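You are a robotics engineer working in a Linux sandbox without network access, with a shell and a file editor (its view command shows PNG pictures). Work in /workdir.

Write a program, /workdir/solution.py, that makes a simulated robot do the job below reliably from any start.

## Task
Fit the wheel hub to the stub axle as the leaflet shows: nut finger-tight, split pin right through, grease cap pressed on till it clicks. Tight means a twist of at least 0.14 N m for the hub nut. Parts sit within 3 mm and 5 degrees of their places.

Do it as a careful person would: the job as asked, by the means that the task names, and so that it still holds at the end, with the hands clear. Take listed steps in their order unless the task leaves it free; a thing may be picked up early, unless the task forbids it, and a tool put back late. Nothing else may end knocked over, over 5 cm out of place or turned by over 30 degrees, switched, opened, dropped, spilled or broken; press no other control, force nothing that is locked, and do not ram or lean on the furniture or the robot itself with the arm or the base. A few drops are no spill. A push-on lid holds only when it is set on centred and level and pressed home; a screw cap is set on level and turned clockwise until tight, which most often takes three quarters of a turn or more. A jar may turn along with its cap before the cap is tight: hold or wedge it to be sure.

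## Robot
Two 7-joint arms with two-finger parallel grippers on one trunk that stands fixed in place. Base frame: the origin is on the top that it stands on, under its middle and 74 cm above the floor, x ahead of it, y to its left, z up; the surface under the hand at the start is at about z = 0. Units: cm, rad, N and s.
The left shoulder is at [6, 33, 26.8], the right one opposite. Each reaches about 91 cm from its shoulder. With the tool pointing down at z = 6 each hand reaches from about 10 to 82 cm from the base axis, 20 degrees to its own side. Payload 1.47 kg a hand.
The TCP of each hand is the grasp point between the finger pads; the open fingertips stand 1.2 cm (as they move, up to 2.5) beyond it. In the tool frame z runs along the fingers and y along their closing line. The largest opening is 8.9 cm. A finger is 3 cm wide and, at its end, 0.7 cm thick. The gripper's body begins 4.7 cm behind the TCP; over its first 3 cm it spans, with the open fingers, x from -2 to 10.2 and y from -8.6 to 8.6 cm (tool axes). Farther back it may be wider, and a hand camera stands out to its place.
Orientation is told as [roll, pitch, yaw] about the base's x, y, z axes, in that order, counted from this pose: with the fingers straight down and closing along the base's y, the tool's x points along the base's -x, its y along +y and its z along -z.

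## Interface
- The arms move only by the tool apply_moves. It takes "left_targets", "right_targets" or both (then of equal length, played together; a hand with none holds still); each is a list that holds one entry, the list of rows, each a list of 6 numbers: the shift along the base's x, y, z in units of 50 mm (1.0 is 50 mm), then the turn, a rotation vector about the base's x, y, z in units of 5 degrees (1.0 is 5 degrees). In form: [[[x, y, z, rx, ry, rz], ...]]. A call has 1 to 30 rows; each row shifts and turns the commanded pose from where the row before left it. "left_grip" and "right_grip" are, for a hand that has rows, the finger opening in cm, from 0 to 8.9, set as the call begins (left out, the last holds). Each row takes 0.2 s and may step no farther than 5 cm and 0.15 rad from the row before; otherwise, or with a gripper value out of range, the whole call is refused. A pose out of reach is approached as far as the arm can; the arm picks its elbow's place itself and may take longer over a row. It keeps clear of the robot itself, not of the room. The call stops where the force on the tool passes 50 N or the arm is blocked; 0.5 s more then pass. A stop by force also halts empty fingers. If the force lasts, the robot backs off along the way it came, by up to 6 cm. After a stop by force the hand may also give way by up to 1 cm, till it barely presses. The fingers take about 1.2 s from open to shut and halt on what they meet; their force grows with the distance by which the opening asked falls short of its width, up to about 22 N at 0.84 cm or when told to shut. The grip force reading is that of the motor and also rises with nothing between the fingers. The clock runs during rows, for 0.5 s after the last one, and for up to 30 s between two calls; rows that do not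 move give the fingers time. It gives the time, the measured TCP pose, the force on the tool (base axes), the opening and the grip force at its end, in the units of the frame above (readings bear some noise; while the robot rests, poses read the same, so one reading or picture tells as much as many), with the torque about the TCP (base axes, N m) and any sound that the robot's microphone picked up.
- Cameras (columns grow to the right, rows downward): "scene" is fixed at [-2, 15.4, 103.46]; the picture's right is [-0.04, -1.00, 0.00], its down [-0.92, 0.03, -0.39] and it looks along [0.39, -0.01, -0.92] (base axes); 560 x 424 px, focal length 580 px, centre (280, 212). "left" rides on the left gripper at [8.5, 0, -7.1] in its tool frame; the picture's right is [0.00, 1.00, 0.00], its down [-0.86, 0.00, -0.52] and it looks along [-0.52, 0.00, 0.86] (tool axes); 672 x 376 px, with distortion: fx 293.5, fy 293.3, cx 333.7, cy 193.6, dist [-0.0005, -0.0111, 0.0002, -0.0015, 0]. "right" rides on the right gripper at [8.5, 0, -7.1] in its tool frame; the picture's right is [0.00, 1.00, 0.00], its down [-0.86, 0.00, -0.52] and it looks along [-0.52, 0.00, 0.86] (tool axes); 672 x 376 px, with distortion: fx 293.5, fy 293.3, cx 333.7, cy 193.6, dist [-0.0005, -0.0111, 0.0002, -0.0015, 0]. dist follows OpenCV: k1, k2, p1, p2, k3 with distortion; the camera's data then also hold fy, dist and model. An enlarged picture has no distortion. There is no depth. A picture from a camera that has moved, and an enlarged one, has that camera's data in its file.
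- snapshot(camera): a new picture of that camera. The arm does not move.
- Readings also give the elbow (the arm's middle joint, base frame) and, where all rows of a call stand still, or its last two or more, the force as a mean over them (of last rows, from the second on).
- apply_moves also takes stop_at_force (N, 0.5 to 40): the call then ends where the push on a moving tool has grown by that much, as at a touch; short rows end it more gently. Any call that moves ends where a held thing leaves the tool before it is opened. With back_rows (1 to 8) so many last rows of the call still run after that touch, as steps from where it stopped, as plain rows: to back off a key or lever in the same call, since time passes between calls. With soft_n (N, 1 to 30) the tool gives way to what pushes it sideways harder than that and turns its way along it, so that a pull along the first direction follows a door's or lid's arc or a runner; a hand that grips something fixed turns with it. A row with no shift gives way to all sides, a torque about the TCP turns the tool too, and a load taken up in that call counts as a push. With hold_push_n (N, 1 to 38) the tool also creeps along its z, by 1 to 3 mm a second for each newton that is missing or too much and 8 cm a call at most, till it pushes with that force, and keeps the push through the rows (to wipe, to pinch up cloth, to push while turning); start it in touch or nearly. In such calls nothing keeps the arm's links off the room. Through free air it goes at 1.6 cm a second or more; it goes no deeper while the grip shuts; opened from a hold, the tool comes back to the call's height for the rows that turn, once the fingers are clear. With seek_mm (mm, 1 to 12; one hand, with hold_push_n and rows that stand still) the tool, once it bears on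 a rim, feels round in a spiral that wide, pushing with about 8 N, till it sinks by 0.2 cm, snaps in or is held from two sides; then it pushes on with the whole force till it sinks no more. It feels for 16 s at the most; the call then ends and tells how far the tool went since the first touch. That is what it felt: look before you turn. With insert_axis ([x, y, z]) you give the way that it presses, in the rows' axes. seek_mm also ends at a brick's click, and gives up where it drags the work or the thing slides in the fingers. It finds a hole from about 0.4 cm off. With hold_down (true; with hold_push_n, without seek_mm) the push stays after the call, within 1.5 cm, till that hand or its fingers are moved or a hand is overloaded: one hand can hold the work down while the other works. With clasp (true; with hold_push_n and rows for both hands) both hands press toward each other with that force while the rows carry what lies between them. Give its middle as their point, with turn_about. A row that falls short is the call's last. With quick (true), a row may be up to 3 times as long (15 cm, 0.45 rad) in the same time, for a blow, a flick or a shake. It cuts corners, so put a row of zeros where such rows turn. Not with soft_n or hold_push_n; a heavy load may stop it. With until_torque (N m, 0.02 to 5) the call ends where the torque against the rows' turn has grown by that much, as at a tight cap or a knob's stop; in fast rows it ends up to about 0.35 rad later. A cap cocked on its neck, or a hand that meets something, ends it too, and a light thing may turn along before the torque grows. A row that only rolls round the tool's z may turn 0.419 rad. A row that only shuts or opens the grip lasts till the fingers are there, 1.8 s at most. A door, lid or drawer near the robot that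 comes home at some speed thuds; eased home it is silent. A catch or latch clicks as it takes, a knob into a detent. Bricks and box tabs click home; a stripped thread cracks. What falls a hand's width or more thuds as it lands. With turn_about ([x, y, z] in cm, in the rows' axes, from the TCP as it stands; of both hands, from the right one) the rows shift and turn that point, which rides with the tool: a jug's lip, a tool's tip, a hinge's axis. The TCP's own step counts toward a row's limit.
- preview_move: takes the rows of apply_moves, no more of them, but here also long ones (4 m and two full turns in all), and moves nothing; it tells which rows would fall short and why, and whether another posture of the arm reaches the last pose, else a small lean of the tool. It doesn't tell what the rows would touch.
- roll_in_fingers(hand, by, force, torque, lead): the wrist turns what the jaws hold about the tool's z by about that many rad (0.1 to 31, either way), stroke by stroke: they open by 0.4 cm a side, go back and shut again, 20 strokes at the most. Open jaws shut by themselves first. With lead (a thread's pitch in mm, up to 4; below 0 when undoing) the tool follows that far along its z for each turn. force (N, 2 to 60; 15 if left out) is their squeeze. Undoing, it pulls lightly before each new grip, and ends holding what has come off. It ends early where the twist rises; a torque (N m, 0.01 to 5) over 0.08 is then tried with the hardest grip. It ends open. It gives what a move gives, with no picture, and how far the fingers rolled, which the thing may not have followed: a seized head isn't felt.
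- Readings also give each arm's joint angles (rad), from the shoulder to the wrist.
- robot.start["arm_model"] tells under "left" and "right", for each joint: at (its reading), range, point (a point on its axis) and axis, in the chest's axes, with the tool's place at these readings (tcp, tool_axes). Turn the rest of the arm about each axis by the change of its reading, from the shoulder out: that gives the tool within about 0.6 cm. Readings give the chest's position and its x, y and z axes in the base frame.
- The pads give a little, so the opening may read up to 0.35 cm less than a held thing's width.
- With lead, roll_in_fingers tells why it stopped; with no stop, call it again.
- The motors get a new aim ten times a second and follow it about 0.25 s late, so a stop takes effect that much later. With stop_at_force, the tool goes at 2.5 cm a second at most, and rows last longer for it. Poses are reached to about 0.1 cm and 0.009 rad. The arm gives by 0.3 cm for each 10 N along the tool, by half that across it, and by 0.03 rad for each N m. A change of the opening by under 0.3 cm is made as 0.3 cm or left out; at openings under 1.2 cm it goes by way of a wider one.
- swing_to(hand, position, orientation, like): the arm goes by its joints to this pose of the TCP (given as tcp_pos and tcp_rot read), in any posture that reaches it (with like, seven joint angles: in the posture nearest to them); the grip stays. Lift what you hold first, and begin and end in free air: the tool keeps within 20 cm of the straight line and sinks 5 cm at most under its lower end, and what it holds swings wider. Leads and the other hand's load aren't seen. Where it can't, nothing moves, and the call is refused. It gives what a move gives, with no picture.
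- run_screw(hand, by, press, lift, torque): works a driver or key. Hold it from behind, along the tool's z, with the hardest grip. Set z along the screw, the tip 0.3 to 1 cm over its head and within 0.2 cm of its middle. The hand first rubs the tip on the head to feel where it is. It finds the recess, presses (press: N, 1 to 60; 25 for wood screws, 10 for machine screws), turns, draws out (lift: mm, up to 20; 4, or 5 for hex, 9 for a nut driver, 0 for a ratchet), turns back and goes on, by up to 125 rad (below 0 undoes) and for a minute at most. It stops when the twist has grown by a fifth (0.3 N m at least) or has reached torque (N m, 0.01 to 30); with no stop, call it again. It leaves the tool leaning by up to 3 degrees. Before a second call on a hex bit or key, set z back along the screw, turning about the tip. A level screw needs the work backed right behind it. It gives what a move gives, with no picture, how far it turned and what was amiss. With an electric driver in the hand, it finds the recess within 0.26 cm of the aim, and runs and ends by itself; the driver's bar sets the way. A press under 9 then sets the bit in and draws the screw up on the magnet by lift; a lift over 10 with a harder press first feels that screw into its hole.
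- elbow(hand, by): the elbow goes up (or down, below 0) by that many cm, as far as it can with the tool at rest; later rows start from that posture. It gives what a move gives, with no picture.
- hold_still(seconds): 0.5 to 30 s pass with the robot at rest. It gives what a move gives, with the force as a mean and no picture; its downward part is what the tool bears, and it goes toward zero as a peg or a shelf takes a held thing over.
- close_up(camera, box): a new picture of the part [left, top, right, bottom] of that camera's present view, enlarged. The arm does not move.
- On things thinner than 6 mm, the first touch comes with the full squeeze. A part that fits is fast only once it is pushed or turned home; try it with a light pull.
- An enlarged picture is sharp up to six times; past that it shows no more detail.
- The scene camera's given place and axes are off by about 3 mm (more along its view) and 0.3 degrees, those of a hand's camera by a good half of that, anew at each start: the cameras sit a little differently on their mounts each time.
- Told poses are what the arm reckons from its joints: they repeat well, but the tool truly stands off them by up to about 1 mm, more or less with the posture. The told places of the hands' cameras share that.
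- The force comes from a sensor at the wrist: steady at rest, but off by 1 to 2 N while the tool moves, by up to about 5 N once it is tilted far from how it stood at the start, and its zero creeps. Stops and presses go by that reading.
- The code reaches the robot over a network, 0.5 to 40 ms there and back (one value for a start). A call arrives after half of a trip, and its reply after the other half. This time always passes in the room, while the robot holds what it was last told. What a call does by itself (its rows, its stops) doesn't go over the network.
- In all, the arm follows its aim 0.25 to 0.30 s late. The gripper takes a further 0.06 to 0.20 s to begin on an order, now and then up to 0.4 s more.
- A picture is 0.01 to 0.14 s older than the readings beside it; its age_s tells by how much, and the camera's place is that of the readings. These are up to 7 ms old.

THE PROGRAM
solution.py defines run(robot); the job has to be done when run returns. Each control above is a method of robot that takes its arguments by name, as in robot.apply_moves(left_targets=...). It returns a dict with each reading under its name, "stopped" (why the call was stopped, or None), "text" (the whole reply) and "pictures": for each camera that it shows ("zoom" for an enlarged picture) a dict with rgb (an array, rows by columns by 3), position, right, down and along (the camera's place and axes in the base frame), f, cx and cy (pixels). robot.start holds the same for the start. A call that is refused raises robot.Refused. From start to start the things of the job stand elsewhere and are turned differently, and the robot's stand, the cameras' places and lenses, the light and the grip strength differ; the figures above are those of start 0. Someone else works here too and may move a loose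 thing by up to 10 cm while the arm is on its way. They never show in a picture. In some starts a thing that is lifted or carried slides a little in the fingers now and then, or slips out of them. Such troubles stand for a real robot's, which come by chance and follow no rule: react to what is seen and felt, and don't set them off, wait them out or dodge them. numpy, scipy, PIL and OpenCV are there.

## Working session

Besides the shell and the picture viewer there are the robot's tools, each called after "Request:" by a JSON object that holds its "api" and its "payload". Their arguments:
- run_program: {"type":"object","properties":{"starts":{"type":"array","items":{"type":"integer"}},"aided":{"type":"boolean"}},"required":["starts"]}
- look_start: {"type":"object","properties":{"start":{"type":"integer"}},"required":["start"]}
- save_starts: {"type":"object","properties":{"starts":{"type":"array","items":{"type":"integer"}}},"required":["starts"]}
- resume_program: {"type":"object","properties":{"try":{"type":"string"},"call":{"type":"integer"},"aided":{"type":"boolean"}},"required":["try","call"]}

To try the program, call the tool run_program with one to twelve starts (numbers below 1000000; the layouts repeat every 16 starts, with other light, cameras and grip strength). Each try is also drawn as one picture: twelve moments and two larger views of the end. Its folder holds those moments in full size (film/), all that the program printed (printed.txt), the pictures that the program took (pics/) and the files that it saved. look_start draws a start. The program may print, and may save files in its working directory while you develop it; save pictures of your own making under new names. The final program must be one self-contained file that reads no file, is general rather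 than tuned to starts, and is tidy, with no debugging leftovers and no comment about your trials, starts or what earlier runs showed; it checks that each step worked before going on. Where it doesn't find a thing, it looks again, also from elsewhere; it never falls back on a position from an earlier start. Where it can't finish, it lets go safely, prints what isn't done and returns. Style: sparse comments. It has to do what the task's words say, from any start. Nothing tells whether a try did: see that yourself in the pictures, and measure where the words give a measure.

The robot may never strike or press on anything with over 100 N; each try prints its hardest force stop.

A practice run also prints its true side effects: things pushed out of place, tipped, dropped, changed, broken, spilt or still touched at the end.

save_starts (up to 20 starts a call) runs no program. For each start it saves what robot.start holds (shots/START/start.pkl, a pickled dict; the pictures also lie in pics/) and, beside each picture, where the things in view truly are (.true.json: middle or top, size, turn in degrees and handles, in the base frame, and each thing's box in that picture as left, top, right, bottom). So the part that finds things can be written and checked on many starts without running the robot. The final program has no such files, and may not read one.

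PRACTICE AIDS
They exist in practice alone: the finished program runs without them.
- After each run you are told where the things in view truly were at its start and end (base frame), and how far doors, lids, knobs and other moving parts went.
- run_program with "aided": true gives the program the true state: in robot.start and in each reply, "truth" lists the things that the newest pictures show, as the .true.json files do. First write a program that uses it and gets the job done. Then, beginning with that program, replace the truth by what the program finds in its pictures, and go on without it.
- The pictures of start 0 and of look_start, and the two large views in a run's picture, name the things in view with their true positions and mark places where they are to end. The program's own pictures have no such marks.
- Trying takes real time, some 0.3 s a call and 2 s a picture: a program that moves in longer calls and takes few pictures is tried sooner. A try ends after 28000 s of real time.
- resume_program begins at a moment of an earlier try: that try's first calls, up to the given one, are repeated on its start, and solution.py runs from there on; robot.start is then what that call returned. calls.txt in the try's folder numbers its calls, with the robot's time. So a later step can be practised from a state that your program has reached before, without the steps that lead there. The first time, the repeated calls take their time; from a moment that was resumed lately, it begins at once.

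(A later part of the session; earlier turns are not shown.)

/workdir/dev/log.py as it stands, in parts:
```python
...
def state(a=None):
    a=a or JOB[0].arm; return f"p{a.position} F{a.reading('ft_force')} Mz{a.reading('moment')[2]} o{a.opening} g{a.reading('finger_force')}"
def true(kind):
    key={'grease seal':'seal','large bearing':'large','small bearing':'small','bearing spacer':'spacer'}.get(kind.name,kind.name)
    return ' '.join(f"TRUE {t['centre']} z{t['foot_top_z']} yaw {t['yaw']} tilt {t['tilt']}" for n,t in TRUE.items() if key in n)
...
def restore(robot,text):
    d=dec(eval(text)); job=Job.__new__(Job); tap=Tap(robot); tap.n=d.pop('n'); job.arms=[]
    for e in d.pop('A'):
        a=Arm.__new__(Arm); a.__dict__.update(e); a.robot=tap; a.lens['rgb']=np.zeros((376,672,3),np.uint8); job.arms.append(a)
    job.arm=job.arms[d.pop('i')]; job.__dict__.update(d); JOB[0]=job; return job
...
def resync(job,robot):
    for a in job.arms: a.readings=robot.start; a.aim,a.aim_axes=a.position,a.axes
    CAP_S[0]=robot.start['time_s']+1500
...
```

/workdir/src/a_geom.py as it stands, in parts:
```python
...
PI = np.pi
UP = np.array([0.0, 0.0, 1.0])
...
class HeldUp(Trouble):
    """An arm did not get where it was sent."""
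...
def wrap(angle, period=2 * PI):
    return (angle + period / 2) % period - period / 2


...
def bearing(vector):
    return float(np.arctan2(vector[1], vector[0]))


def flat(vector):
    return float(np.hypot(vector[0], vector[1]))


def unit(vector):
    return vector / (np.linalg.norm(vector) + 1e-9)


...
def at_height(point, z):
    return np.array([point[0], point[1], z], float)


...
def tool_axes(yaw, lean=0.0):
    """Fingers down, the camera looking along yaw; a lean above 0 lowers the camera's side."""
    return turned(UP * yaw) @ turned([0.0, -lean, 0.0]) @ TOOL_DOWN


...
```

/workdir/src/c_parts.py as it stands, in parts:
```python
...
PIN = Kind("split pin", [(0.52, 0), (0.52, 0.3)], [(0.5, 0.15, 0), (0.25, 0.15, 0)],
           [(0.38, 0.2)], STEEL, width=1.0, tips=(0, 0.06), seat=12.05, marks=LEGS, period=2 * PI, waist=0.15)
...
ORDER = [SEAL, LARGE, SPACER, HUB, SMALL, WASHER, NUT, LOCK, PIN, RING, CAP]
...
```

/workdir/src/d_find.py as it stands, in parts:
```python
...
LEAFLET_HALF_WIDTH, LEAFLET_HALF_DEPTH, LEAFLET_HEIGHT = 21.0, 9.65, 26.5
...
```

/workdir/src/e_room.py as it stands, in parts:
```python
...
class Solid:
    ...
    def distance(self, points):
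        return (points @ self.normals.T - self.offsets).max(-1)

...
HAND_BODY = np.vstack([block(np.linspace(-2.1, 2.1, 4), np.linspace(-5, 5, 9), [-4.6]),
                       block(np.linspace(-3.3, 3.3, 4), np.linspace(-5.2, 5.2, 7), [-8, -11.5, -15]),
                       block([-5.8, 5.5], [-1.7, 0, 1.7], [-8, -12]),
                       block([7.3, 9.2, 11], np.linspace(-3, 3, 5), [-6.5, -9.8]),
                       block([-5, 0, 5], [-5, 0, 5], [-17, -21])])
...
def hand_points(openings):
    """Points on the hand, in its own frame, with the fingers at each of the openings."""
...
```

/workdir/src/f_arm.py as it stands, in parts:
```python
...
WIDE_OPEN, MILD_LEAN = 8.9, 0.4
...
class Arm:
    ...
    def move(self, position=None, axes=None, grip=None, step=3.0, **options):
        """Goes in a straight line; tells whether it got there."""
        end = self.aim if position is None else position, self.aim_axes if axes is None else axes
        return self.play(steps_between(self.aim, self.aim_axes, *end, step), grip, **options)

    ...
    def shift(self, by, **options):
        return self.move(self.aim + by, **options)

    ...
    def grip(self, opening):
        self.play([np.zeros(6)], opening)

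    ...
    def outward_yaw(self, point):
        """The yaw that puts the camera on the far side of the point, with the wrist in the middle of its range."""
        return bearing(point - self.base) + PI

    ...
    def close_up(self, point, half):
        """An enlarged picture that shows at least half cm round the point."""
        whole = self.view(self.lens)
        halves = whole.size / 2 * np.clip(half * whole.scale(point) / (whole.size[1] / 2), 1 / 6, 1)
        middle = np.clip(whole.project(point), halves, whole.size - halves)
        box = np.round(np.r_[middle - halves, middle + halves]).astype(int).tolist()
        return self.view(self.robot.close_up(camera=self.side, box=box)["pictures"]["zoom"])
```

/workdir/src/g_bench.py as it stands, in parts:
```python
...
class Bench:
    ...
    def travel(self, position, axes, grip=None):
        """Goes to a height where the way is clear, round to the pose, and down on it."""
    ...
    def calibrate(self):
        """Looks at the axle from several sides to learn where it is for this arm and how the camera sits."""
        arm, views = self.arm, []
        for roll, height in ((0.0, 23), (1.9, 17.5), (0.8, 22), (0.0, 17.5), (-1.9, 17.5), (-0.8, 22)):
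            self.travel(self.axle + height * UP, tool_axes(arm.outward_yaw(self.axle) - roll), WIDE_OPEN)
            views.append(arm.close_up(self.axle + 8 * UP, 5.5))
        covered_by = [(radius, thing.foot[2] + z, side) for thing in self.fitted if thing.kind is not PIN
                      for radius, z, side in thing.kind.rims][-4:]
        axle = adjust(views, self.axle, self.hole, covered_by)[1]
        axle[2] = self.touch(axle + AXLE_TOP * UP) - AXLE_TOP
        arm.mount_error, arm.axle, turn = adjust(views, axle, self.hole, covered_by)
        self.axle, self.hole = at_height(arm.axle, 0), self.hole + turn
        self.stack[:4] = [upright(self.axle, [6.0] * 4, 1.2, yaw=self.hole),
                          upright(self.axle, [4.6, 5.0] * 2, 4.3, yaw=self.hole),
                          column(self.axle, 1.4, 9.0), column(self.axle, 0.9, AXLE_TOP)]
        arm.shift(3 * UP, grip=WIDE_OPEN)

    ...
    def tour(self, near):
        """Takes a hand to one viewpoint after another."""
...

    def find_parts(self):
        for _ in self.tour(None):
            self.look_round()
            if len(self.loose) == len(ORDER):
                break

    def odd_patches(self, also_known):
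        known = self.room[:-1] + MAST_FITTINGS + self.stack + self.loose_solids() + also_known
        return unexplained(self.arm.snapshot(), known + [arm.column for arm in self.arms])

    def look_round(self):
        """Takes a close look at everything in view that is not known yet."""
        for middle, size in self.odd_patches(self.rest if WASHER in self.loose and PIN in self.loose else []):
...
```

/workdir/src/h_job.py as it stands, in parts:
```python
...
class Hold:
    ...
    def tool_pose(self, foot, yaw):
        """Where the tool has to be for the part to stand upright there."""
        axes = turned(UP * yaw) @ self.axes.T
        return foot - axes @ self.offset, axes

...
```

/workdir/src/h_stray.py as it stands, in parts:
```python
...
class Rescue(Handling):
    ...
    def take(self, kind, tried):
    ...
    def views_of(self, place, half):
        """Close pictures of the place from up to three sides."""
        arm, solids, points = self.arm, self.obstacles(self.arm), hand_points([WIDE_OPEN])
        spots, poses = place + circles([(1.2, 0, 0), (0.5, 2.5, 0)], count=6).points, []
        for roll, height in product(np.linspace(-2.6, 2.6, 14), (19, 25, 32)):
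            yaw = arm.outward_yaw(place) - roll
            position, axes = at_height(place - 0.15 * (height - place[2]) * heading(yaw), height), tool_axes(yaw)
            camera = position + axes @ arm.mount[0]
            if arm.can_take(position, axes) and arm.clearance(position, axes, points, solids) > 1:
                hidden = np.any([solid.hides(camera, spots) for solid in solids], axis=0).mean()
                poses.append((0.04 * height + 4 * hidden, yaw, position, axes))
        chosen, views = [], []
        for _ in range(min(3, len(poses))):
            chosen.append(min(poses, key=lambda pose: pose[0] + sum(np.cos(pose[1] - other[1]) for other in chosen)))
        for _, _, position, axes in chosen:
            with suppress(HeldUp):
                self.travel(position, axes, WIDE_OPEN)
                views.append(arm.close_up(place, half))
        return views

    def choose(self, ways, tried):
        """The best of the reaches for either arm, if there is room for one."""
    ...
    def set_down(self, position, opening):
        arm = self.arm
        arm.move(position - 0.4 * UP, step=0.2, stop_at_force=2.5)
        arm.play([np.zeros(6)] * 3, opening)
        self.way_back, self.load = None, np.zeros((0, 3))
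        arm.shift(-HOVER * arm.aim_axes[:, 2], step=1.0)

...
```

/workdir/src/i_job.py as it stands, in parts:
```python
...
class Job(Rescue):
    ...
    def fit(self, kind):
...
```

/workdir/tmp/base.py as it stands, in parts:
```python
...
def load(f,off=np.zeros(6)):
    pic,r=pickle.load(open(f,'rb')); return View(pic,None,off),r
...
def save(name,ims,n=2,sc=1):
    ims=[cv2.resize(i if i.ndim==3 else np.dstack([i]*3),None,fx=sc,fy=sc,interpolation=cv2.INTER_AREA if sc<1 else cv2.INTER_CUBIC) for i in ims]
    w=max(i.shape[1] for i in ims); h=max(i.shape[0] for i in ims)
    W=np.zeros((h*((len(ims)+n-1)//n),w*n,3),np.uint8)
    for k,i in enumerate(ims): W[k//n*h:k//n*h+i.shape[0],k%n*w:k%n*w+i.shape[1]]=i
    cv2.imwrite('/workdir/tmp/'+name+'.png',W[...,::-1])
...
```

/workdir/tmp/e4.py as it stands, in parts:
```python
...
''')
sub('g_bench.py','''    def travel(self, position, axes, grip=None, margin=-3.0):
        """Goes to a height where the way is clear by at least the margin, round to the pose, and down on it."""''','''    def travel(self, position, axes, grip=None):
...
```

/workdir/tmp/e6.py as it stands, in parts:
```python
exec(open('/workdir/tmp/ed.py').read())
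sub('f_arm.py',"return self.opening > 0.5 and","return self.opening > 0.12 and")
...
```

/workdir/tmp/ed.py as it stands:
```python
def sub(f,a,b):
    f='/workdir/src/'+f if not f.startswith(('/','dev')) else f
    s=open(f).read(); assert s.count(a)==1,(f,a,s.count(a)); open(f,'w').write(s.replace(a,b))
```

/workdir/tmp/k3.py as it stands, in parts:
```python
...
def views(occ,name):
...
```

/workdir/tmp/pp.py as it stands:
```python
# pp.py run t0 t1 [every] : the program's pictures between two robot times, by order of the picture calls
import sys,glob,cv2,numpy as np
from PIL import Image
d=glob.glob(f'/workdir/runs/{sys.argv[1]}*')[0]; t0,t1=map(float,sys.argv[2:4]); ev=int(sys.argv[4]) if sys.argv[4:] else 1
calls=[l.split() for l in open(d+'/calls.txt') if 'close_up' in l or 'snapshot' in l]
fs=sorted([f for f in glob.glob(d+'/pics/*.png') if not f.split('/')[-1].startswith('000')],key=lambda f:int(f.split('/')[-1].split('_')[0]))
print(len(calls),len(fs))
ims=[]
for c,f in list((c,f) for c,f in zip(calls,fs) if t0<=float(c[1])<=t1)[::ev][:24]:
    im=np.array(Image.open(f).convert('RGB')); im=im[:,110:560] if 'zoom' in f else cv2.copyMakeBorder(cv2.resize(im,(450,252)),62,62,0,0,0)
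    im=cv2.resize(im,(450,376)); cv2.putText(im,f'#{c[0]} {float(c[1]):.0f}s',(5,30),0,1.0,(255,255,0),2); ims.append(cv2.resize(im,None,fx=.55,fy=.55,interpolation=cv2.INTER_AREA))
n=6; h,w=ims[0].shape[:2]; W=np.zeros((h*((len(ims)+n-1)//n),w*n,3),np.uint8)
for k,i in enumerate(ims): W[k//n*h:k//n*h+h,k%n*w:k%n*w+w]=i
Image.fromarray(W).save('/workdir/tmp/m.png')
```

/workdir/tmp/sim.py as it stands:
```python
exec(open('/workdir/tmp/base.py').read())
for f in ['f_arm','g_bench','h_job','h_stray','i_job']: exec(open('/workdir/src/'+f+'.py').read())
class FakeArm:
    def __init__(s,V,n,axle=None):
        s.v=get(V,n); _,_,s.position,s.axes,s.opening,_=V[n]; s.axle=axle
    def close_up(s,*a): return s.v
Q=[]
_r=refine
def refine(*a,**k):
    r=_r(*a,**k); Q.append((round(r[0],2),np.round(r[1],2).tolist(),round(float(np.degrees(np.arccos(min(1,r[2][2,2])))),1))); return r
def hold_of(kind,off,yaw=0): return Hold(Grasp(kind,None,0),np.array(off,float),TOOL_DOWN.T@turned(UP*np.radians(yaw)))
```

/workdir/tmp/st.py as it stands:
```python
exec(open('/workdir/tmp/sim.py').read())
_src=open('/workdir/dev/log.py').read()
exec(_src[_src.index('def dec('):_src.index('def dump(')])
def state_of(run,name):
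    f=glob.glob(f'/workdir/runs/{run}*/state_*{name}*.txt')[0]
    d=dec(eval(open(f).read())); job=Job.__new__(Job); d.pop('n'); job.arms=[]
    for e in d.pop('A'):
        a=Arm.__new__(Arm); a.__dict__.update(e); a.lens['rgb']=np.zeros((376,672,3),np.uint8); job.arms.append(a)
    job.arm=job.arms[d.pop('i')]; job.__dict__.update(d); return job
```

```bash
cd /workdir && cp -r src src_bak7 && cat tmp/ed.py && python3 - <<'E'
exec(open('tmp/ed.py').read())
sub('g_bench.py','''            self.travel(self.axle + height * UP, tool_axes(arm.outward_yaw(self.axle) - roll), WIDE_OPEN)
            views.append(arm.close_up(self.axle + 8 * UP, 5.5))
''','''            with suppress(HeldUp):
                self.travel(self.axle + height * UP, tool_axes(arm.outward_yaw(self.axle) - roll), WIDE_OPEN)
                views.append(arm.close_up(self.axle + 8 * UP, 5.5))
        if len(views) < 4:
            raise HeldUp(f"the {arm.side} hand does not get round the axle")
''')
sub('g_bench.py','''    def find_parts(self):
        for _ in self.tour(None):
            self.look_round()
            if len(self.loose) == len(ORDER):
                break
''','''    def find_parts(self):
        """Looks the bench over, then the parts rest from close by if the small pin has not shown."""
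        self.look_for(set(ORDER) - {PIN}, None)
        if PIN not in self.loose:
            self.look_for({PIN}, self.rest_pose and self.rest_pose[0])

    def look_for(self, kinds, near):
        for _ in self.tour(near):
            self.look_round()
            if kinds <= set(self.loose):
                break
''')
E
cat > dev/pin_edge.py <<'E'

def run(robot):
    job=restore(robot,STATE); resync(job,robot); arm=job.arm
    hold=job.take(PIN,[]); arm=job.arm
    yaw=np.radians(8); foot=np.array([26.5,15.2,0.0])
    for y in (yaw,):
        position,axes=hold.tool_pose(foot+np.array([0,-3.0,0.0]),y)
    job.travel(position+7*UP,axes)
    job.set_down(position,2.0)
    L('PLACED',true(PIN))
    arm.grip(0)
    ax=tool_axes(-PI/2,0.5); tips=hand_points([0])[len(HAND_BODY):]@ax.T; tip=tips[tips[:,2]<tips[:,2].min()+0.1].mean(0)
    a=np.array([28.0,9.0,0.08])-tip
    job.travel(a+7*UP,ax,0); arm.move(a,step=0.3,stop_at_force=3); arm.shift([0,6.0,0],step=0.3,stop_at_force=5); L('pushed',state()); arm.shift([0,-1,0]); arm.shift(10*UP)
    arm.close_up(foot,4); L('PLACED',true(PIN)); job.last_seen=foot
    job.fit(PIN)
E
dev/rs 055_start115 splitpin dev/pin_edge.py
```

```text
def sub(f,a,b):
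    f='/workdir/src/'+f if not f.startswith(('/','dev')) else f
    s=open(f).read(); assert s.count(a)==1,(f,a,s.count(a)); open(f,'w').write(s.replace(a,b))
runs/055_start115/state_splitpin.txt call 350
```

Request:
{"api": "resume_program", "payload": {"try": "055_start115", "call": 350, "aided": true}}

```text
start 115: the program crashed; ended at 958 s after 207 calls; force stops 0; side effects: none; picture: runs/057_start115/film.png
truly, at the start (base frame, cm): brown grease seal middle [14.5, 24.8, 0.4], turned -71.0 degrees; large taper bearing middle [37.4, 47.8, 0.8], turned 4.0 degrees; black bearing spacer middle [30.0, 44.7, 1.1], turned 105.0 degrees; wheel hub middle [29.5, 33.2, 2.7], turned -29.0 degrees; thrust washer middle [22.0, 3.4, 1.5], turned -118.0 degrees; slotted nut lock middle [11.5, -4.0, 0.9], turned -28.0 degrees; split pin middle [19.0, -2.0, 1.5], turned -118.0 degrees; orange centring ring middle [25.1, -12.9, 0.5], turned 69.0 degrees; hub nut middle [4.7, 17.2, 0.5], turned -38.0 degrees; grease cap middle [20.3, 13.5, 1.9], turned -40.0 degrees; leaflet middle [52.9, 17.7, 13.3], turned -100.0 degrees; ribbed parts rest middle [20.4, 0.5, 0.7], turned -118.0 degrees
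truly, at the end (base frame, cm): wheel hub middle [25.1, 23.0, 7.8], turned -93.0 degrees; small taper bearing middle [25.0, 23.0, 9.5], turned -84.0 degrees; thrust washer middle [25.0, 23.0, 10.4], turned -29.0 degrees; slotted nut lock middle [25.0, 23.1, 11.9], turned -88.0 degrees; split pin middle [25.1, 19.3, 8.3], turned -19.0 degrees; orange centring ring middle [25.1, -12.9, 0.5], turned 69.0 degrees; grease cap middle [20.3, 13.5, 1.9], turned -40.0 degrees; leaflet middle [52.9, 17.7, 13.3], turned -100.0 degrees
TROUBLE 639.9 the split pin could not be lifted
TROUBLE 642.5 a part slipped out of the fingers
TROUBLE 761.2 a part slipped out of the fingers
TROUBLE 839.2 there is no room to take the split pin
TROUBLE 935.9 there is no room to take the split pin
Traceback (most recent call last):
  File "solution.py", line 2416, in run
    job.fit(PIN)
    ~~~~~~~^^^^^
  File "solution.py", line 2374, in fit_
    dump(s,k.name.split()[-2]+k.name.split()[-1]); L('state',k.name,N()); return _fit(s,k)
                                                                                 ~~~~^^^^^
  File "solution.py", line 2289, in g
    try: r=f(*a,**k)
           ~^^^^^^^^
  File "solution.py", line 2236, in fit
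    thing = special[kind](tried) if kind in special else self.slide_on(kind, tried)
            ~~~~~~~~~~~~~^^^^^^^
  File "solution.py", line 2289, in g
    try: r=f(*a,**k)
           ~^^^^^^^^
  File "solution.py", line 2201, in fit_pin
    self.insert_pin(self.take(PIN, tried))
                    ~~~~~~~~~^^^^^^^^^^^^
  File "solution.py", line 2289, in g
    try: r=f(*a,**k)
           ~^^^^^^^^
  File "solution.py", line 1717, in take
    self.recover(kind)
    ~~~~~~~~~~~~^^^^^^
  File "solution.py", line 2289, in g
    try: r=f(*a,**k)
           ~^^^^^^^^
  File "solution.py", line 1738, in recover
    remedy = self.remedy(thing, tried, in_vain)
  File "solution.py", line 1753, in remedy
    raise Lost(f"there is no room to take the {thing.kind.name}")
<run_path>.Lost: there is no room to take the split pin
```

```bash
cd /workdir && dev/lg 057_start115 0 2000 230 | head -120
```

```text
 541.3 plan_grasp -> <left turn 0 lean 0 shift 1.25> 
 547.7 approach -> <split pin [18.28 -3.48 1.3] 61.5 q0.81> <left turn 0 lean 0 shift 1.25> #354 TRUE [19.0,-2.0,1.5] z[1.3,1.6] yaw -118.0 tilt 0
 551.8 #357 [17.69,-4.62,3.86] F [0.2,0.0,0.5] ['st 9: touch']
 557.6 pick -> <hold [-1.29 0. 2.53] pitch -0.1 yaw 0.1> p[17.67 -4.6 10.83] F[0. 0. -0.2] Mz0.0 o0.97 g27.7
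 562.2 #365 [25.23,12.06,4.48] F [0.2,-0.5,0.8] ['st 27: touch']
 571.8 set_down #367 at [25.22 12.02 2.53] [7.91 0.11]
 571.8 PLACED TRUE [27.7,12.5,0.2] z[0.0,0.3] yaw -170.0 tilt 0
 585.2 #374 [28.08,8.87,8.89] F [-0.2,-0.3,0.5] ['st 5: touch']
 586.8 #375 [28.05,9.58,9.03] F [0.6,-0.5,1.4] ['st 5: touch']
 588.3 pushed p[28.05 9.58 9.03] F[0.6 -0.5 1.4] Mz-0.09 o0.0 g20.6
 590.3 PLACED TRUE [27.7,12.5,0.2] z[0.0,0.3] yaw -170.0 tilt 0
 590.3 state split pin #378
 616.7 fit_stray -> <split pin [26.15 12.15 -0.09] 9.0 q0.72 t9> #393 n3 at [27.88 12.15 1.] span 2.5
 616.7 track_down -> <split pin [26.15 12.15 -0.09] 9.0 q0.72 t9> #393 TRUE [27.7,12.5,0.2] z[0.0,0.3] yaw -170.0 tilt 0
 616.7 plan_grasp 
 616.7 plan_snatch -> <left [27.21 12.46 2.94] [-5.95 -34.38] w1.0 [0. 0.]> 
 639.9 TROUBLE in turn_up : the split pin could not be lifted p[27.27 12.41 3.17] F[0. -0.3 2.7] Mz-0.05 o0.0 g22.1
 641.6 put_back #401
 641.6 #402 [27.16,12.44,8.49] F [-0.1,-0.2,0.0] ['st 3: the held thing left the tool']
 642.5 TROUBLE in travel : a part slipped out of the fingers p[27.16 12.44 8.49] F[-0.1 -0.2 0.] Mz-0.08 o0.0 g20.3
 674.0 fit_stray -> <split pin [26.17 12.23 0.01] 10.1 q0.65 t4> #420 n3 at [27.3 12.24 1.] span 2.5
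 674.0 track_down -> <split pin [26.17 12.23 0.01] 10.1 q0.65 t4> #420 TRUE [27.7,12.6,0.2] z[0.0,0.3] yaw -170.0 tilt 0
 674.0 plan_grasp 
 674.0 plan_snatch -> <left [27.25 12.54 2.93] [-184.91 34.38] w1.0 [0. 0.]> 
 674.0 plan_shove -> <left [26.61 13.8 2.95] [45. 28.65] w0.0 [3.89 -3.89]> 
 693.0 #425 [26.72,13.81,2.9] F [0.2,-0.1,0.3] ['st 5: touch']
 702.5 shove -> [31.59 8.61 0.06] #429p[27.67 8. 9.1] F[0.3 -0.2 -0.4] Mz0.01 o0.0 g20.2
 727.6 fit_stray -> <split pin [26.44 11.17 0.07] -18.5 q0.70 t9> #444 n3 at [28.19 10.54 1.] span 2.3
 727.6 track_down -> <split pin [26.44 11.17 0.07] -18.5 q0.70 t9> #444 TRUE [28.0,10.7,0.2] z[0.0,0.3] yaw 162.0 tilt 0
 727.6 plan_grasp -> <left turn 0 lean -0.15 shift 1.25> 
 727.6 plan_grasp -> <left turn 0 lean -0.15 shift 1.25> 
 740.2 approach -> <split pin [26.5 11.12 -0.] 342.0 q0.72> <left turn 0 lean -0.15 shift 1.25> #448 TRUE [28.0,10.7,0.2] z[0.0,0.3] yaw 162.0 tilt 0
 744.7 #452 [25.64,11.35,2.75] F [-0.5,0.3,0.7] ['st 9: touch']
 750.7 pick -> <hold [-1.26 0. 2.55] pitch 8.4 yaw 0.0> p[26.67 11.13 9.7] F[-0.6 0. -0.1] Mz-0.03 o0.97 g27.8
 757.5 measure_hold -> <hold [-1.32 0.01 2.55] pitch 8.4 yaw 1.0> #460 A0.51[25.01 17.47 13.51]t0 B0.61[25.01 17.11 13.8]t4 o0.97 g27.8 was [-1.26 0. 2.55] TRUE [25.0,19.0,13.3] z[12.8,13.8] yaw -89.0 tilt 9
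 759.1 axle_in -> [25.03 22.93 0.04] from [25.03 22.95 0.04]
 760.3 #465 [25.0,17.33,14.99] F [-0.4,-0.3,0.1] ['st 4: the held thing left the tool']
 761.2 TROUBLE in insert_pin : a part slipped out of the fingers p[25. 17.33 14.99] F[-0.4 -0.3 0.1] Mz0.0 o0.0 g22.6
 763.0 put_back #466
 766.6 axle_in -> [25.05 22.94 0.04] from [25.03 22.95 0.04]
 766.6 pin_in_hole -0.33 #471A0.07[25.06 21.76 12.09]t0 B0.11[25.22 21.85 12.09]t15TRUE [25.1,19.3,8.3] z[8.1,8.4] yaw -19.0 tilt 179
 788.5 fit_stray -> <split pin [20.57 0.84 1.] 0.0 q0.00> #485 n3 at [20.57 0.84 1.] span 6.0
 805.4 fit_stray -> <split pin [22.63 -11.48 0.71] 31.8 q0.19 t92> #494 n3 at [22.51 -10.46 1.] span 1.6
 839.2 fit_stray -> <split pin [47.87 37.6 2.48] -119.7 q0.63 t86> #511 n3 at [45.85 34.51 1.] span 5.6
 839.2 track_down -> <split pin [47.87 37.6 2.48] -119.7 q0.63 t86> #511 TRUE [25.1,19.3,8.3] z[8.1,8.4] yaw -19.0 tilt 179
 839.2 plan_snatch 
 839.2 plan_shove 
 839.2 TROUBLE in recover : there is no room to take the split pin p[47.21 36.87 19.04] F[-0.5 -0.2 0.1] Mz-0.01 o8.87 g0.1
 861.1 put_back #512
 864.4 axle_in -> [25.04 22.96 0.04] from [25.03 22.95 0.04]
 864.4 pin_in_hole 0.58 #516A0.06[24.72 20.98 12.09]t0 B0.06[24.74 20.98 12.09]t1TRUE [25.1,19.3,8.3] z[8.1,8.4] yaw -19.0 tilt 179
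 885.0 fit_stray -> <split pin [20.57 0.86 1.] 0.0 q0.00> #530 n3 at [20.57 0.86 1.] span 6.0
 902.0 fit_stray -> <split pin [22.09 -12.65 0.77] 67.1 q0.22 t88> #539 n3 at [22.45 -10.56 1.] span 1.3
 935.9 fit_stray -> <split pin [46.87 34.57 1.29] 71.8 q0.62 t13> #556 n3 at [45.81 34.42 1.] span 5.9
 935.9 track_down -> <split pin [46.87 34.57 1.29] 71.8 q0.62 t13> #556 TRUE [25.1,19.3,8.3] z[8.1,8.4] yaw -19.0 tilt 179
 935.9 plan_snatch 
 935.9 plan_shove 
 935.9 TROUBLE in recover : there is no room to take the split pin p[47.22 36.74 18.99] F[-0.3 -0.2 0.5] Mz-0.01 o8.87 g0.0
 958.0 put_back #557
```

```bash
cd /workdir && cat src/d_stray.py; sed -n 60,114p src/d_find.py; python3 tmp/pp.py 057_start115 0 2000 1 >/dev/null; cat tmp/sh.py; ls runs/057_start115/pics | tr '\n' ' '
```

```text
# ---------------------------------------------------------------- parts that lie any way up

def contour(kind, towards, count=None):
    """The edges that show from that direction, both in the part's own frame."""
    if kind is PIN:
        side = 0.15 * unit(np.cross([1, 0, 0], towards))
        legs = [[(0.55, 0, 0.15) + way * side, (3.5, 0, 0.15) + way * side] for way in (1, -1)]
        return circles(PIN.rims, count=count) + segments(legs, 0.25 if count else 0.08)
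    if kind is NUT:
        face, edges = kind.height * (towards[2] > 0), []
        for a, b in polygon([1.37 * heading(k * PI / 3) for k in range(6)]):
            shows = (a + b) @ towards > 0
            edges += polygon([a, b, b + UP, a + UP]) if shows else [(a + face * UP, b + face * UP)]
        return circles([(0.825, face, 0)], count=count) + segments(edges, 0.35 if count else 0.1)
    facing, rise = bearing(towards), towards[2] / (flat(towards) + 1e-9)
    upper = [(radius, z) for radius, z, side in kind.rims if side == 0]
    lower = kind.underside or [(radius, kind.height - z) for radius, z in upper]
    corners = np.array([(0, 0), *kind.profile, (0, kind.height)])
    steps = np.diff(corners, axis=0)
    shows_from = steps[:, 0] * rise / np.maximum(steps[:, 1], 1e-6)
    outline = Outline(np.zeros((0, 3)), np.zeros((0, 3)))
    if abs(rise) > 0.2:
        outline += circles([(radius, z, 0) for radius, z in (upper if rise > 0 else lower)], count=count)
    for (radius, z), below, above, limits in zip(corners[1:], steps, steps[1:], zip(shows_from, shows_from[1:])):
        rim = circles([(radius, z, 0)], facing, count)
        if below[0] * above[1] > below[1] * above[0]:
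            outline += rim.pick(rim.points @ heading(facing) > radius * min(limits))
        if above[1] > 0.4 and abs(limits[1]) < 0.9:
            sides = [heading(facing + way * np.arccos(limits[1])) for way in (1, -1)]
            outline += segments([[radius * out + z * UP, (radius + above[0]) * out + (z + above[1]) * UP] for out in sides],
                                0.35 if count else 0.1)
    return outline


def attitudes(kind):
    """A fair sample of the ways in which the part can lie."""
    if kind is PIN:
        return [turned(UP * yaw) @ turned([0, pitch, 0]) @ turned([roll, 0, 0]) for yaw in np.arange(0, 2 * PI, 0.08)
                for pitch, roll in ((0, 0), (0.25, 0), (-0.25, 0), (0.11, PI / 2))]
    tilts = np.linspace(0, PI, 15)[:None if kind.underside else 8]
    return [turned(tilt * heading(way)) @ turned(UP * (way + spin))
            for tilt, spin in product(tilts, np.arange(4 if kind is NUT else 1) * PI / 12)
            for way in np.linspace(0, 2 * PI, 1 + int(27 * np.sin(tilt)), endpoint=False)]


def fit_stray(views, kind, place, span, grounds, fixed, loose):
    """The part in whatever pose fits the views best, within span of the place and a little above one of the grounds."""
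    first, centre, hull = views[0], kind.centre, kind.hull
    solids, tinted = [solid for solid in fixed + loose if solid.distance(at_height(place, 5)[None])[0] < span + 8], {}
    for view in views:
        colours = np.dstack([view.tint, view.light])
        mask = (np.clip(colours, *kind.colour) == colours).all(-1) & ~view.bare
        tinted[view] = ndimage.maximum_filter(mask, int(0.5 * view.scale(place)) + 1).astype(np.float32)

    def seen(view, foot, axes, count=None):
        return contour(kind, (view.place - foot - axes @ centre) @ axes, count)

    def colour(view, outline, feet, axes):
        return view.lookup(tinted[view], feet[:, None] + outline.points[::5] @ axes.T).mean(1) ** 0.5

    def score(view, feet, axes, width):
        outline = seen(view, feet.mean(0), axes, 20)
        crosswise = Outline(outline.points, np.cross(outline.tangents, (view.place - feet.mean(0)) @ axes))
        edges = search(view, outline, feet, width, axes) - 0.6 * search(view, crosswise, feet, width, axes)
        return edges * colour(view, outline, feet, axes)

    def free(feet, axes):
        clear = feet[:, 2] + (hull @ axes[2]).min() > -0.4
        for solid in solids:
            clear &= solid.distance(feet + axes @ centre) > -0.35
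        return feet[clear]

    guesses = []
    for axes, ground in product(attitudes(kind), grounds):
        feet = lattice(at_height(place - axes @ centre, ground - (hull @ axes[2]).min()), span, 0.2)
        feet = free(feet[colour(first, seen(first, feet.mean(0), axes, 20), feet, axes) > 0.6], axes)
        if len(feet):
            scores = score(first, feet, axes, 0.12)
            guesses.append((scores.max(), feet[scores.argmax()], axes))
    starts = []
    for _, foot, axes in sorted(guesses, key=lambda guess: -guess[0])[:150]:
        ray = unit(first.place - foot)
        feet = free(np.vstack([lattice(foot + 0.15 * step * ray, 0.12, 0.12) for step in range(-16, 17)]), axes)
        scores = sum(score(view, feet, axes, 0.1) for view in views)
        starts.append((scores.max(), feet[scores.argmax()], axes))
    things = [Thing(kind, place)]
    for _, foot, axes in sorted(starts, key=lambda start: -start[0])[:12]:
        for reaches in ((0.2, 0.12), (0.08, 0.05, 0.03)):
            sights = [(view, seen(view, foot, axes)) for view in views]
            pose = partial(displaced, foot, axes, centre)
            foot, axes = pose(fit(sights, pose, [0.3, 0.3, 0.3, 0.15, 0.15, 0.15], reaches))
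        quality = np.mean([sharpness(view, outline, foot, axes) * colour(view, outline, foot[None], axes)[0]
                           for view, outline in sights])
        if clearance(foot + hull @ axes.T, fixed) > -0.75:
            things.append(Thing.posed(kind, foot, axes, quality))
    return max(things, key=lambda thing: thing.quality)


def displaced(foot, axes, about, by):
    moved = turned(by[3:]) @ axes
    return foot + by[:3] + (axes - moved) @ about, moved


    return np.stack([LEAFLET_HALF_DEPTH * (1 - up), LEAFLET_HALF_WIDTH * across, LEAFLET_HEIGHT * up], -1).reshape(-1, 3)


def fit_leaflet(views, axle):
    """The leaflet's middle, the way that it faces, and how well it fits."""
    corners = on_leaflet(np.array([-1, 1, 1, -1]), np.array([0, 0, 1, 1]))
    border = segments(polygon(corners), 2.0)
    inside = on_leaflet(np.linspace(-0.92, 0.92, 7)[:, None], np.array([0.06, 0.3, 0.6, 0.93]))
    before = on_leaflet(np.linspace(-0.9, 0.9, 9), 0) + [1.5, 0, 0]
    paper = [np.linalg.norm(view.tint - [-0.03, 0.08], axis=-1) < 0.15 for view in views]
    best = (0, None, None)
    for facing in np.arange(0, 2 * PI, 0.07):
        axes = turned(UP * facing)
        middles = lattice(axle - 34 * axes[:, 0], (22, 30), 1.5, axes[:, 0], axes[:, 1])
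        scores = sum(view.lookup(mask, middles[:, None] + inside @ axes.T).mean(1)
                     * view.lookup(view.bare, middles[:, None] + before @ axes.T).mean(1)
                     for view, mask in zip(views, paper))
        best = max(best, (scores.max(), middles[scores.argmax()], facing), key=lambda entry: entry[0])
    cover, middle, facing = best
    if middle is None:
        return None, None, 0
    for span, step in ((4, 0.6), (0.6, 0.2)):
        edges, middle, facing = best_pose(views, border, lattice(middle, span, step),
                                          facing + np.arange(-5, 6) * step / 25, step)
    return middle, facing, edges * cover / len(views)


def adjust(views, axle, hole, covered_by):
    """From views of the axle: the error of the camera's mount, the axle's foot, and a correction to its turn.

    covered_by holds the rims of the uppermost part on the axle, if there is one."""
    rims = AXLE_RIMS[:1] + covered_by if covered_by else AXLE_RIMS
    feet = [place_rims(view, rims, axle, 0.6 if covered_by else 1.3) for view in views]
    values = np.r_[np.zeros(6), np.median(feet, 0)[:2], axle[2], 0]
    start, spread = values.copy(), np.array([0.2] * 3 + [0.004] * 3 + [2, 2, 0.002, 0.05])
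    for reach in (0.06, 0.03):
        seen = []
        for view, foot in zip(views, feet):
            outline = (circles(AXLE_RIMS[:1]) if covered_by else
                       circles(AXLE_RIMS, bearing(view.place - foot) - hole) + segments(DARK_PLATE, 0.5))
            pixels, normals = outline.placed(view, foot, turned(UP * (hole + values[9])))
            found, weight = edges_near(view, pixels, normals, reach * view.scale(foot + 9 * UP))
            seen.append((view, outline.points, found, normals * weight[:, None] * 10 / view.scale(foot + 9 * UP)))

        def misses(v):
            out = [(v - start) / spread]
            for view, points, found, normals in seen:
                view.correct(v[:6])
                out.append(((view.project(v[6:9] + points @ turned(UP * (hole + v[9])).T) - found) * normals).sum(1))
            return np.concatenate(out)

        values = least_squares(misses, values, loss="soft_l1", f_scale=0.5, x_scale=spread).x
        misses(values)
        feet = [values[6:9]] * len(views)
    return values[:6], values[6:9], values[9]
# sh.py run n1 n2 ... : zoom pictures at or just before those calls
exec(open('/workdir/tmp/base.py').read())
ims=[]
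for a in sys.argv[1:]:
    run,ns=a.split(':'); V=run_views(run)
    for n in ns.split(','):
        m=max(k for k in V if k<=int(n)); im=np.array(Image.open(V[m][0]).convert('RGB'))[:,110:560].copy()
        cv2.putText(im,f'{run[-2:]}:{m}',(5,22),0,0.8,(255,255,0),2); ims.append(im)
save('m',ims,4,0.75)
394_zoom.json 394_zoom.png 398_zoom.json 398_zoom.png 424_zoom.json 424_zoom.png 428_left.json 428_left.png 433_zoom.json 433_zoom.png 436_zoom.json 436_zoom.png 440_zoom.json 440_zoom.png 455_left.json 455_left.png 460_zoom.json 460_zoom.png 463_zoom.json 463_zoom.png 468_zoom.json 468_zoom.png 483_left.json 483_left.png 487_zoom.json 487_zoom.png 491_zoom.json 491_zoom.png 494_zoom.json 494_zoom.png 498_zoom.json 498_zoom.png 510_zoom.json 510_zoom.png 513_zoom.json 513_zoom.png 522_zoom.json 522_zoom.png 526_left.json 526_left.png 531_zoom.json 531_zoom.png 534_zoom.json 534_zoom.png 536_zoom.json 536_zoom.png 539_zoom.json 539_zoom.png 542_zoom.json 542_zoom.png 546_zoom.json 546_zoom.png 551_left.json 551_left.png 556_zoom.json 556_zoom.png 560_zoom.json 560_zoom.png 563_zoom.json 563_zoom.png 568_zoom.json 568_zoom.png 569_zoom.json 569_zoom.png 572_left.json 572_left.png 577_zoom.json 577_zoom.png 580_zoom.json 580_zoom.png 583_zoom.json 583_zoom.png 586_zoom.json 586_zoom.png 589_zoom.json 589_zoom.png 592_zoom.json 592_zoom.png 598_left.json 598_left.png 603_zoom.json 603_zoom.png 607_zoom.json 607_zoom.png 610_zoom.json 610_zoom.png 
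```

```bash
cd /workdir && python3 - <<'E'
from PIL import Image
import numpy as np,cv2
fs=['522_zoom','526_left','551_left','556_zoom','560_zoom','563_zoom','598_left','603_zoom','607_zoom']
ims=[]
for f in fs:
    im=np.array(Image.open(f'runs/057_start115/pics/{f}.png').convert('RGB')); im=cv2.resize(im,(500,280)); cv2.putText(im,f,(5,22),0,0.8,(255,255,0),2); ims.append(im)
Image.fromarray(np.vstack([np.hstack(ims[k:k+3]) for k in (0,3,6)])).save('tmp/m.png')
E
cat > tmp/t6.py <<'E'
exec(open('/workdir/tmp/st.py').read())
np.set_printoptions(precision=2,suppress=True)
job=state_of('055_start115','splitpin')
s=job.room[1]; print(s.normals,s.offsets,LEAFLET_HALF_WIDTH,LEAFLET_HALF_DEPTH,LEAFLET_HEIGHT)
a=s.normals[2]; print('across mid',(s.offsets[2]-s.offsets[3])/2, 'true',a@[52.9,17.7,0]); f=unit(at_height(s.normals[0],0)); print(np.degrees(bearing(f)),(s.offsets[0]-s.offsets[1])/2/flat(s.normals[0]),f@[52.9,17.7,0])
print(s.distance(np.array([[47.87,37.6,2.48],[46.87,34.57,1.29]])))
E
python3 tmp/t6.py
```

```text
[[-0.91  0.22  0.34]
 [ 0.91 -0.22  0.34]
 [-0.23 -0.97  0.  ]
 [ 0.23  0.97 -0.  ]
 [ 0.    0.    1.  ]
 [-0.   -0.   -1.  ]] [-36.37  56.9   -7.51  51.91  27.7    0.2 ] 21.0 9.65 26.5
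across mid -29.706724439001775 true -29.46426632287619
166.61612682404342 -49.62983831888367 -47.36620108557641
[1.63 1.48]
```

View /workdir/tmp/m.png

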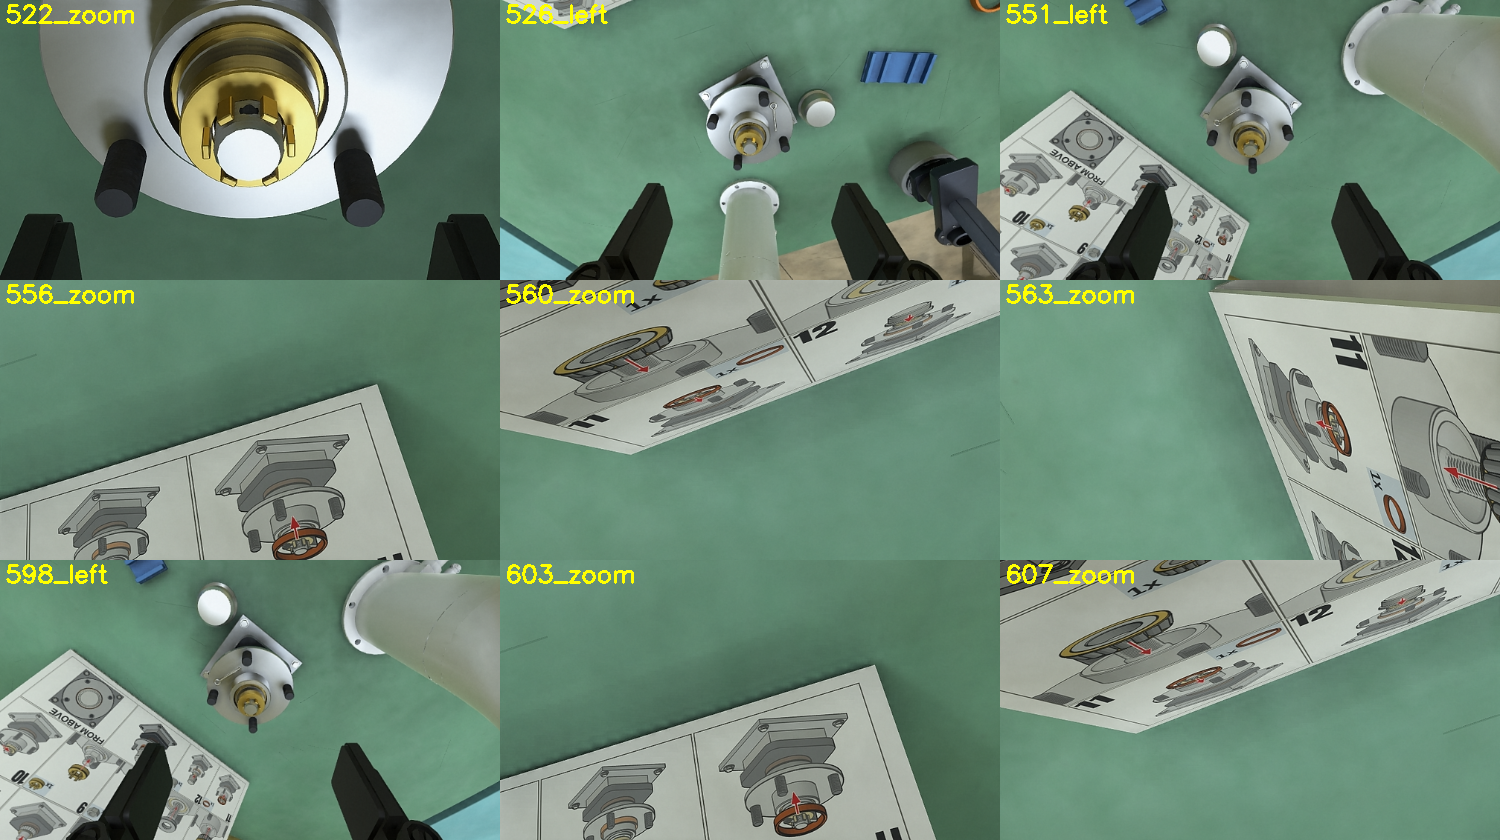

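```bash
cd /workdir && sed -n 50,60p src/d_find.py; ls runs/053_start100; ls shots | head -30 | tr '\n' ' '; cat > tmp/t7.py <<'E'
exec(open('/workdir/tmp/st.py').read())
import json
np.set_printoptions(precision=2,suppress=True)
T={}
for f in glob.glob('/workdir/shots/*/**/*.true.json',recursive=True):
    s=int(f.split('/')[3]); d=json.load(open(f)); d=d['things'] if isinstance(d,dict) else d
    for t in d:
        if t['name']=='leaflet': T.setdefault(s%16,{})[s]=t
print(next(iter(T[3].values())))
for r in sorted(glob.glob('/workdir/runs/05[235]*')):
    n=r.split('/')[-1]; st=int(n.split('start')[1])
    try: job=state_of(n,'greaseseal')
    except Exception as e: continue
    if st%16 not in T: print(n,'no truth'); continue
    t=next(iter(T[st%16].values())); c=at_height(t['centre'],0)
    s=job.room[1]; a=s.normals[2]; f=unit(at_height(s.normals[0],0))
    print(n,st%16,'across %.1f depth %.1f yaw %.1f'%((s.offsets[2]-s.offsets[3])/2-a@c,(s.offsets[0]-s.offsets[1])/2/flat(s.normals[0])-f@c,np.degrees(wrap(bearing(f)-np.radians(t['yaw']),PI/2))))
E
python3 tmp/t7.py
```

```text
    """The axle's foot as this picture has it, which takes out the small error of the arm's present posture."""
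    top = circles(AXLE_RIMS[:1])
    shift = fit([(view, top)], lambda v: (axle + [v[0], v[1], 0], np.eye(3)), [0.1, 0.1], (0.07, 0.04, 0.02))
    found = axle + [shift[0], shift[1], 0]
    return found if sharpness(view, top, found, np.eye(3)) > 0.4 else axle


def on_leaflet(across, up):
    """Points on the leaflet's face in its own frame, whose x points out of its front."""
    across, up = np.broadcast_arrays(across, up)
    return np.stack([LEAFLET_HALF_DEPTH * (1 - up), LEAFLET_HALF_WIDTH * across, LEAFLET_HEIGHT * up], -1).reshape(-1, 3)
calls.txt
film
film.png
log.txt
pics
printed.txt
solution.py
state_bearingspacer.txt
state_centringring.txt
state_greasecap.txt
state_greaseseal.txt
state_hubnut.txt
state_largebearing.txt
state_nutlock.txt
state_smallbearing.txt
state_splitpin.txt
state_thrustwasher.txt
state_wheelhub.txt
views.pkl
0 1 10 11 12 13 14 15 16 17 18 19 2 20 21 22 23 24 25 26 27 28 29 3 30 31 32 33 34 35 {'name': 'leaflet', 'centre': [52.9, 17.7, 13.3], 'size': [42.0, 19.3, 26.5], 'yaw': -100.0, 'tilt': 0, 'foot_top_z': [0.0, 26.5], 'box': [-21, 73, 262, 338]}
052_start68 4 across -0.1 depth -0.2 yaw -0.3
052_start74 10 across 0.4 depth -0.5 yaw 0.2
052_start91 11 across 0.1 depth -0.2 yaw 0.2
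052_start92 12 across -0.1 depth -0.2 yaw 0.4
052_start93 13 across 0.2 depth -0.4 yaw -0.3
052_start94 14 across -0.1 depth -0.1 yaw 0.3
052_start95 15 across -0.1 depth 0.0 yaw 0.2
052_start96 0 across -0.3 depth -0.3 yaw 0.2
052_start97 1 across 0.2 depth -0.8 yaw -0.1
052_start99 3 across -0.0 depth -2.1 yaw -2.5
053_start100 4 across -0.3 depth -0.3 yaw -0.3
053_start101 5 across 0.0 depth -0.3 yaw -0.7
053_start102 6 across -0.5 depth -0.5 yaw 1.0
053_start103 7 across -0.9 depth -0.3 yaw -0.0
053_start104 8 across 1.4 depth -5.7 yaw 0.5
053_start105 9 across 0.5 depth -0.6 yaw 0.5
053_start106 10 across -0.3 depth -0.3 yaw 0.2
053_start107 11 across 0.0 depth -0.6 yaw 0.2
053_start108 12 across -0.0 depth -0.5 yaw 0.4
053_start109 13 across -0.1 depth -0.2 yaw 0.2
053_start110 14 across -0.1 depth -0.1 yaw 0.3
053_start111 15 across -0.2 depth -0.7 yaw 0.2
055_start112 0 across -0.7 depth -0.5 yaw 1.1
055_start113 1 across -0.2 depth -0.6 yaw 0.2
055_start115 3 across -0.2 depth -2.3 yaw -3.4
055_start116 4 across 0.0 depth -0.1 yaw -0.2
```

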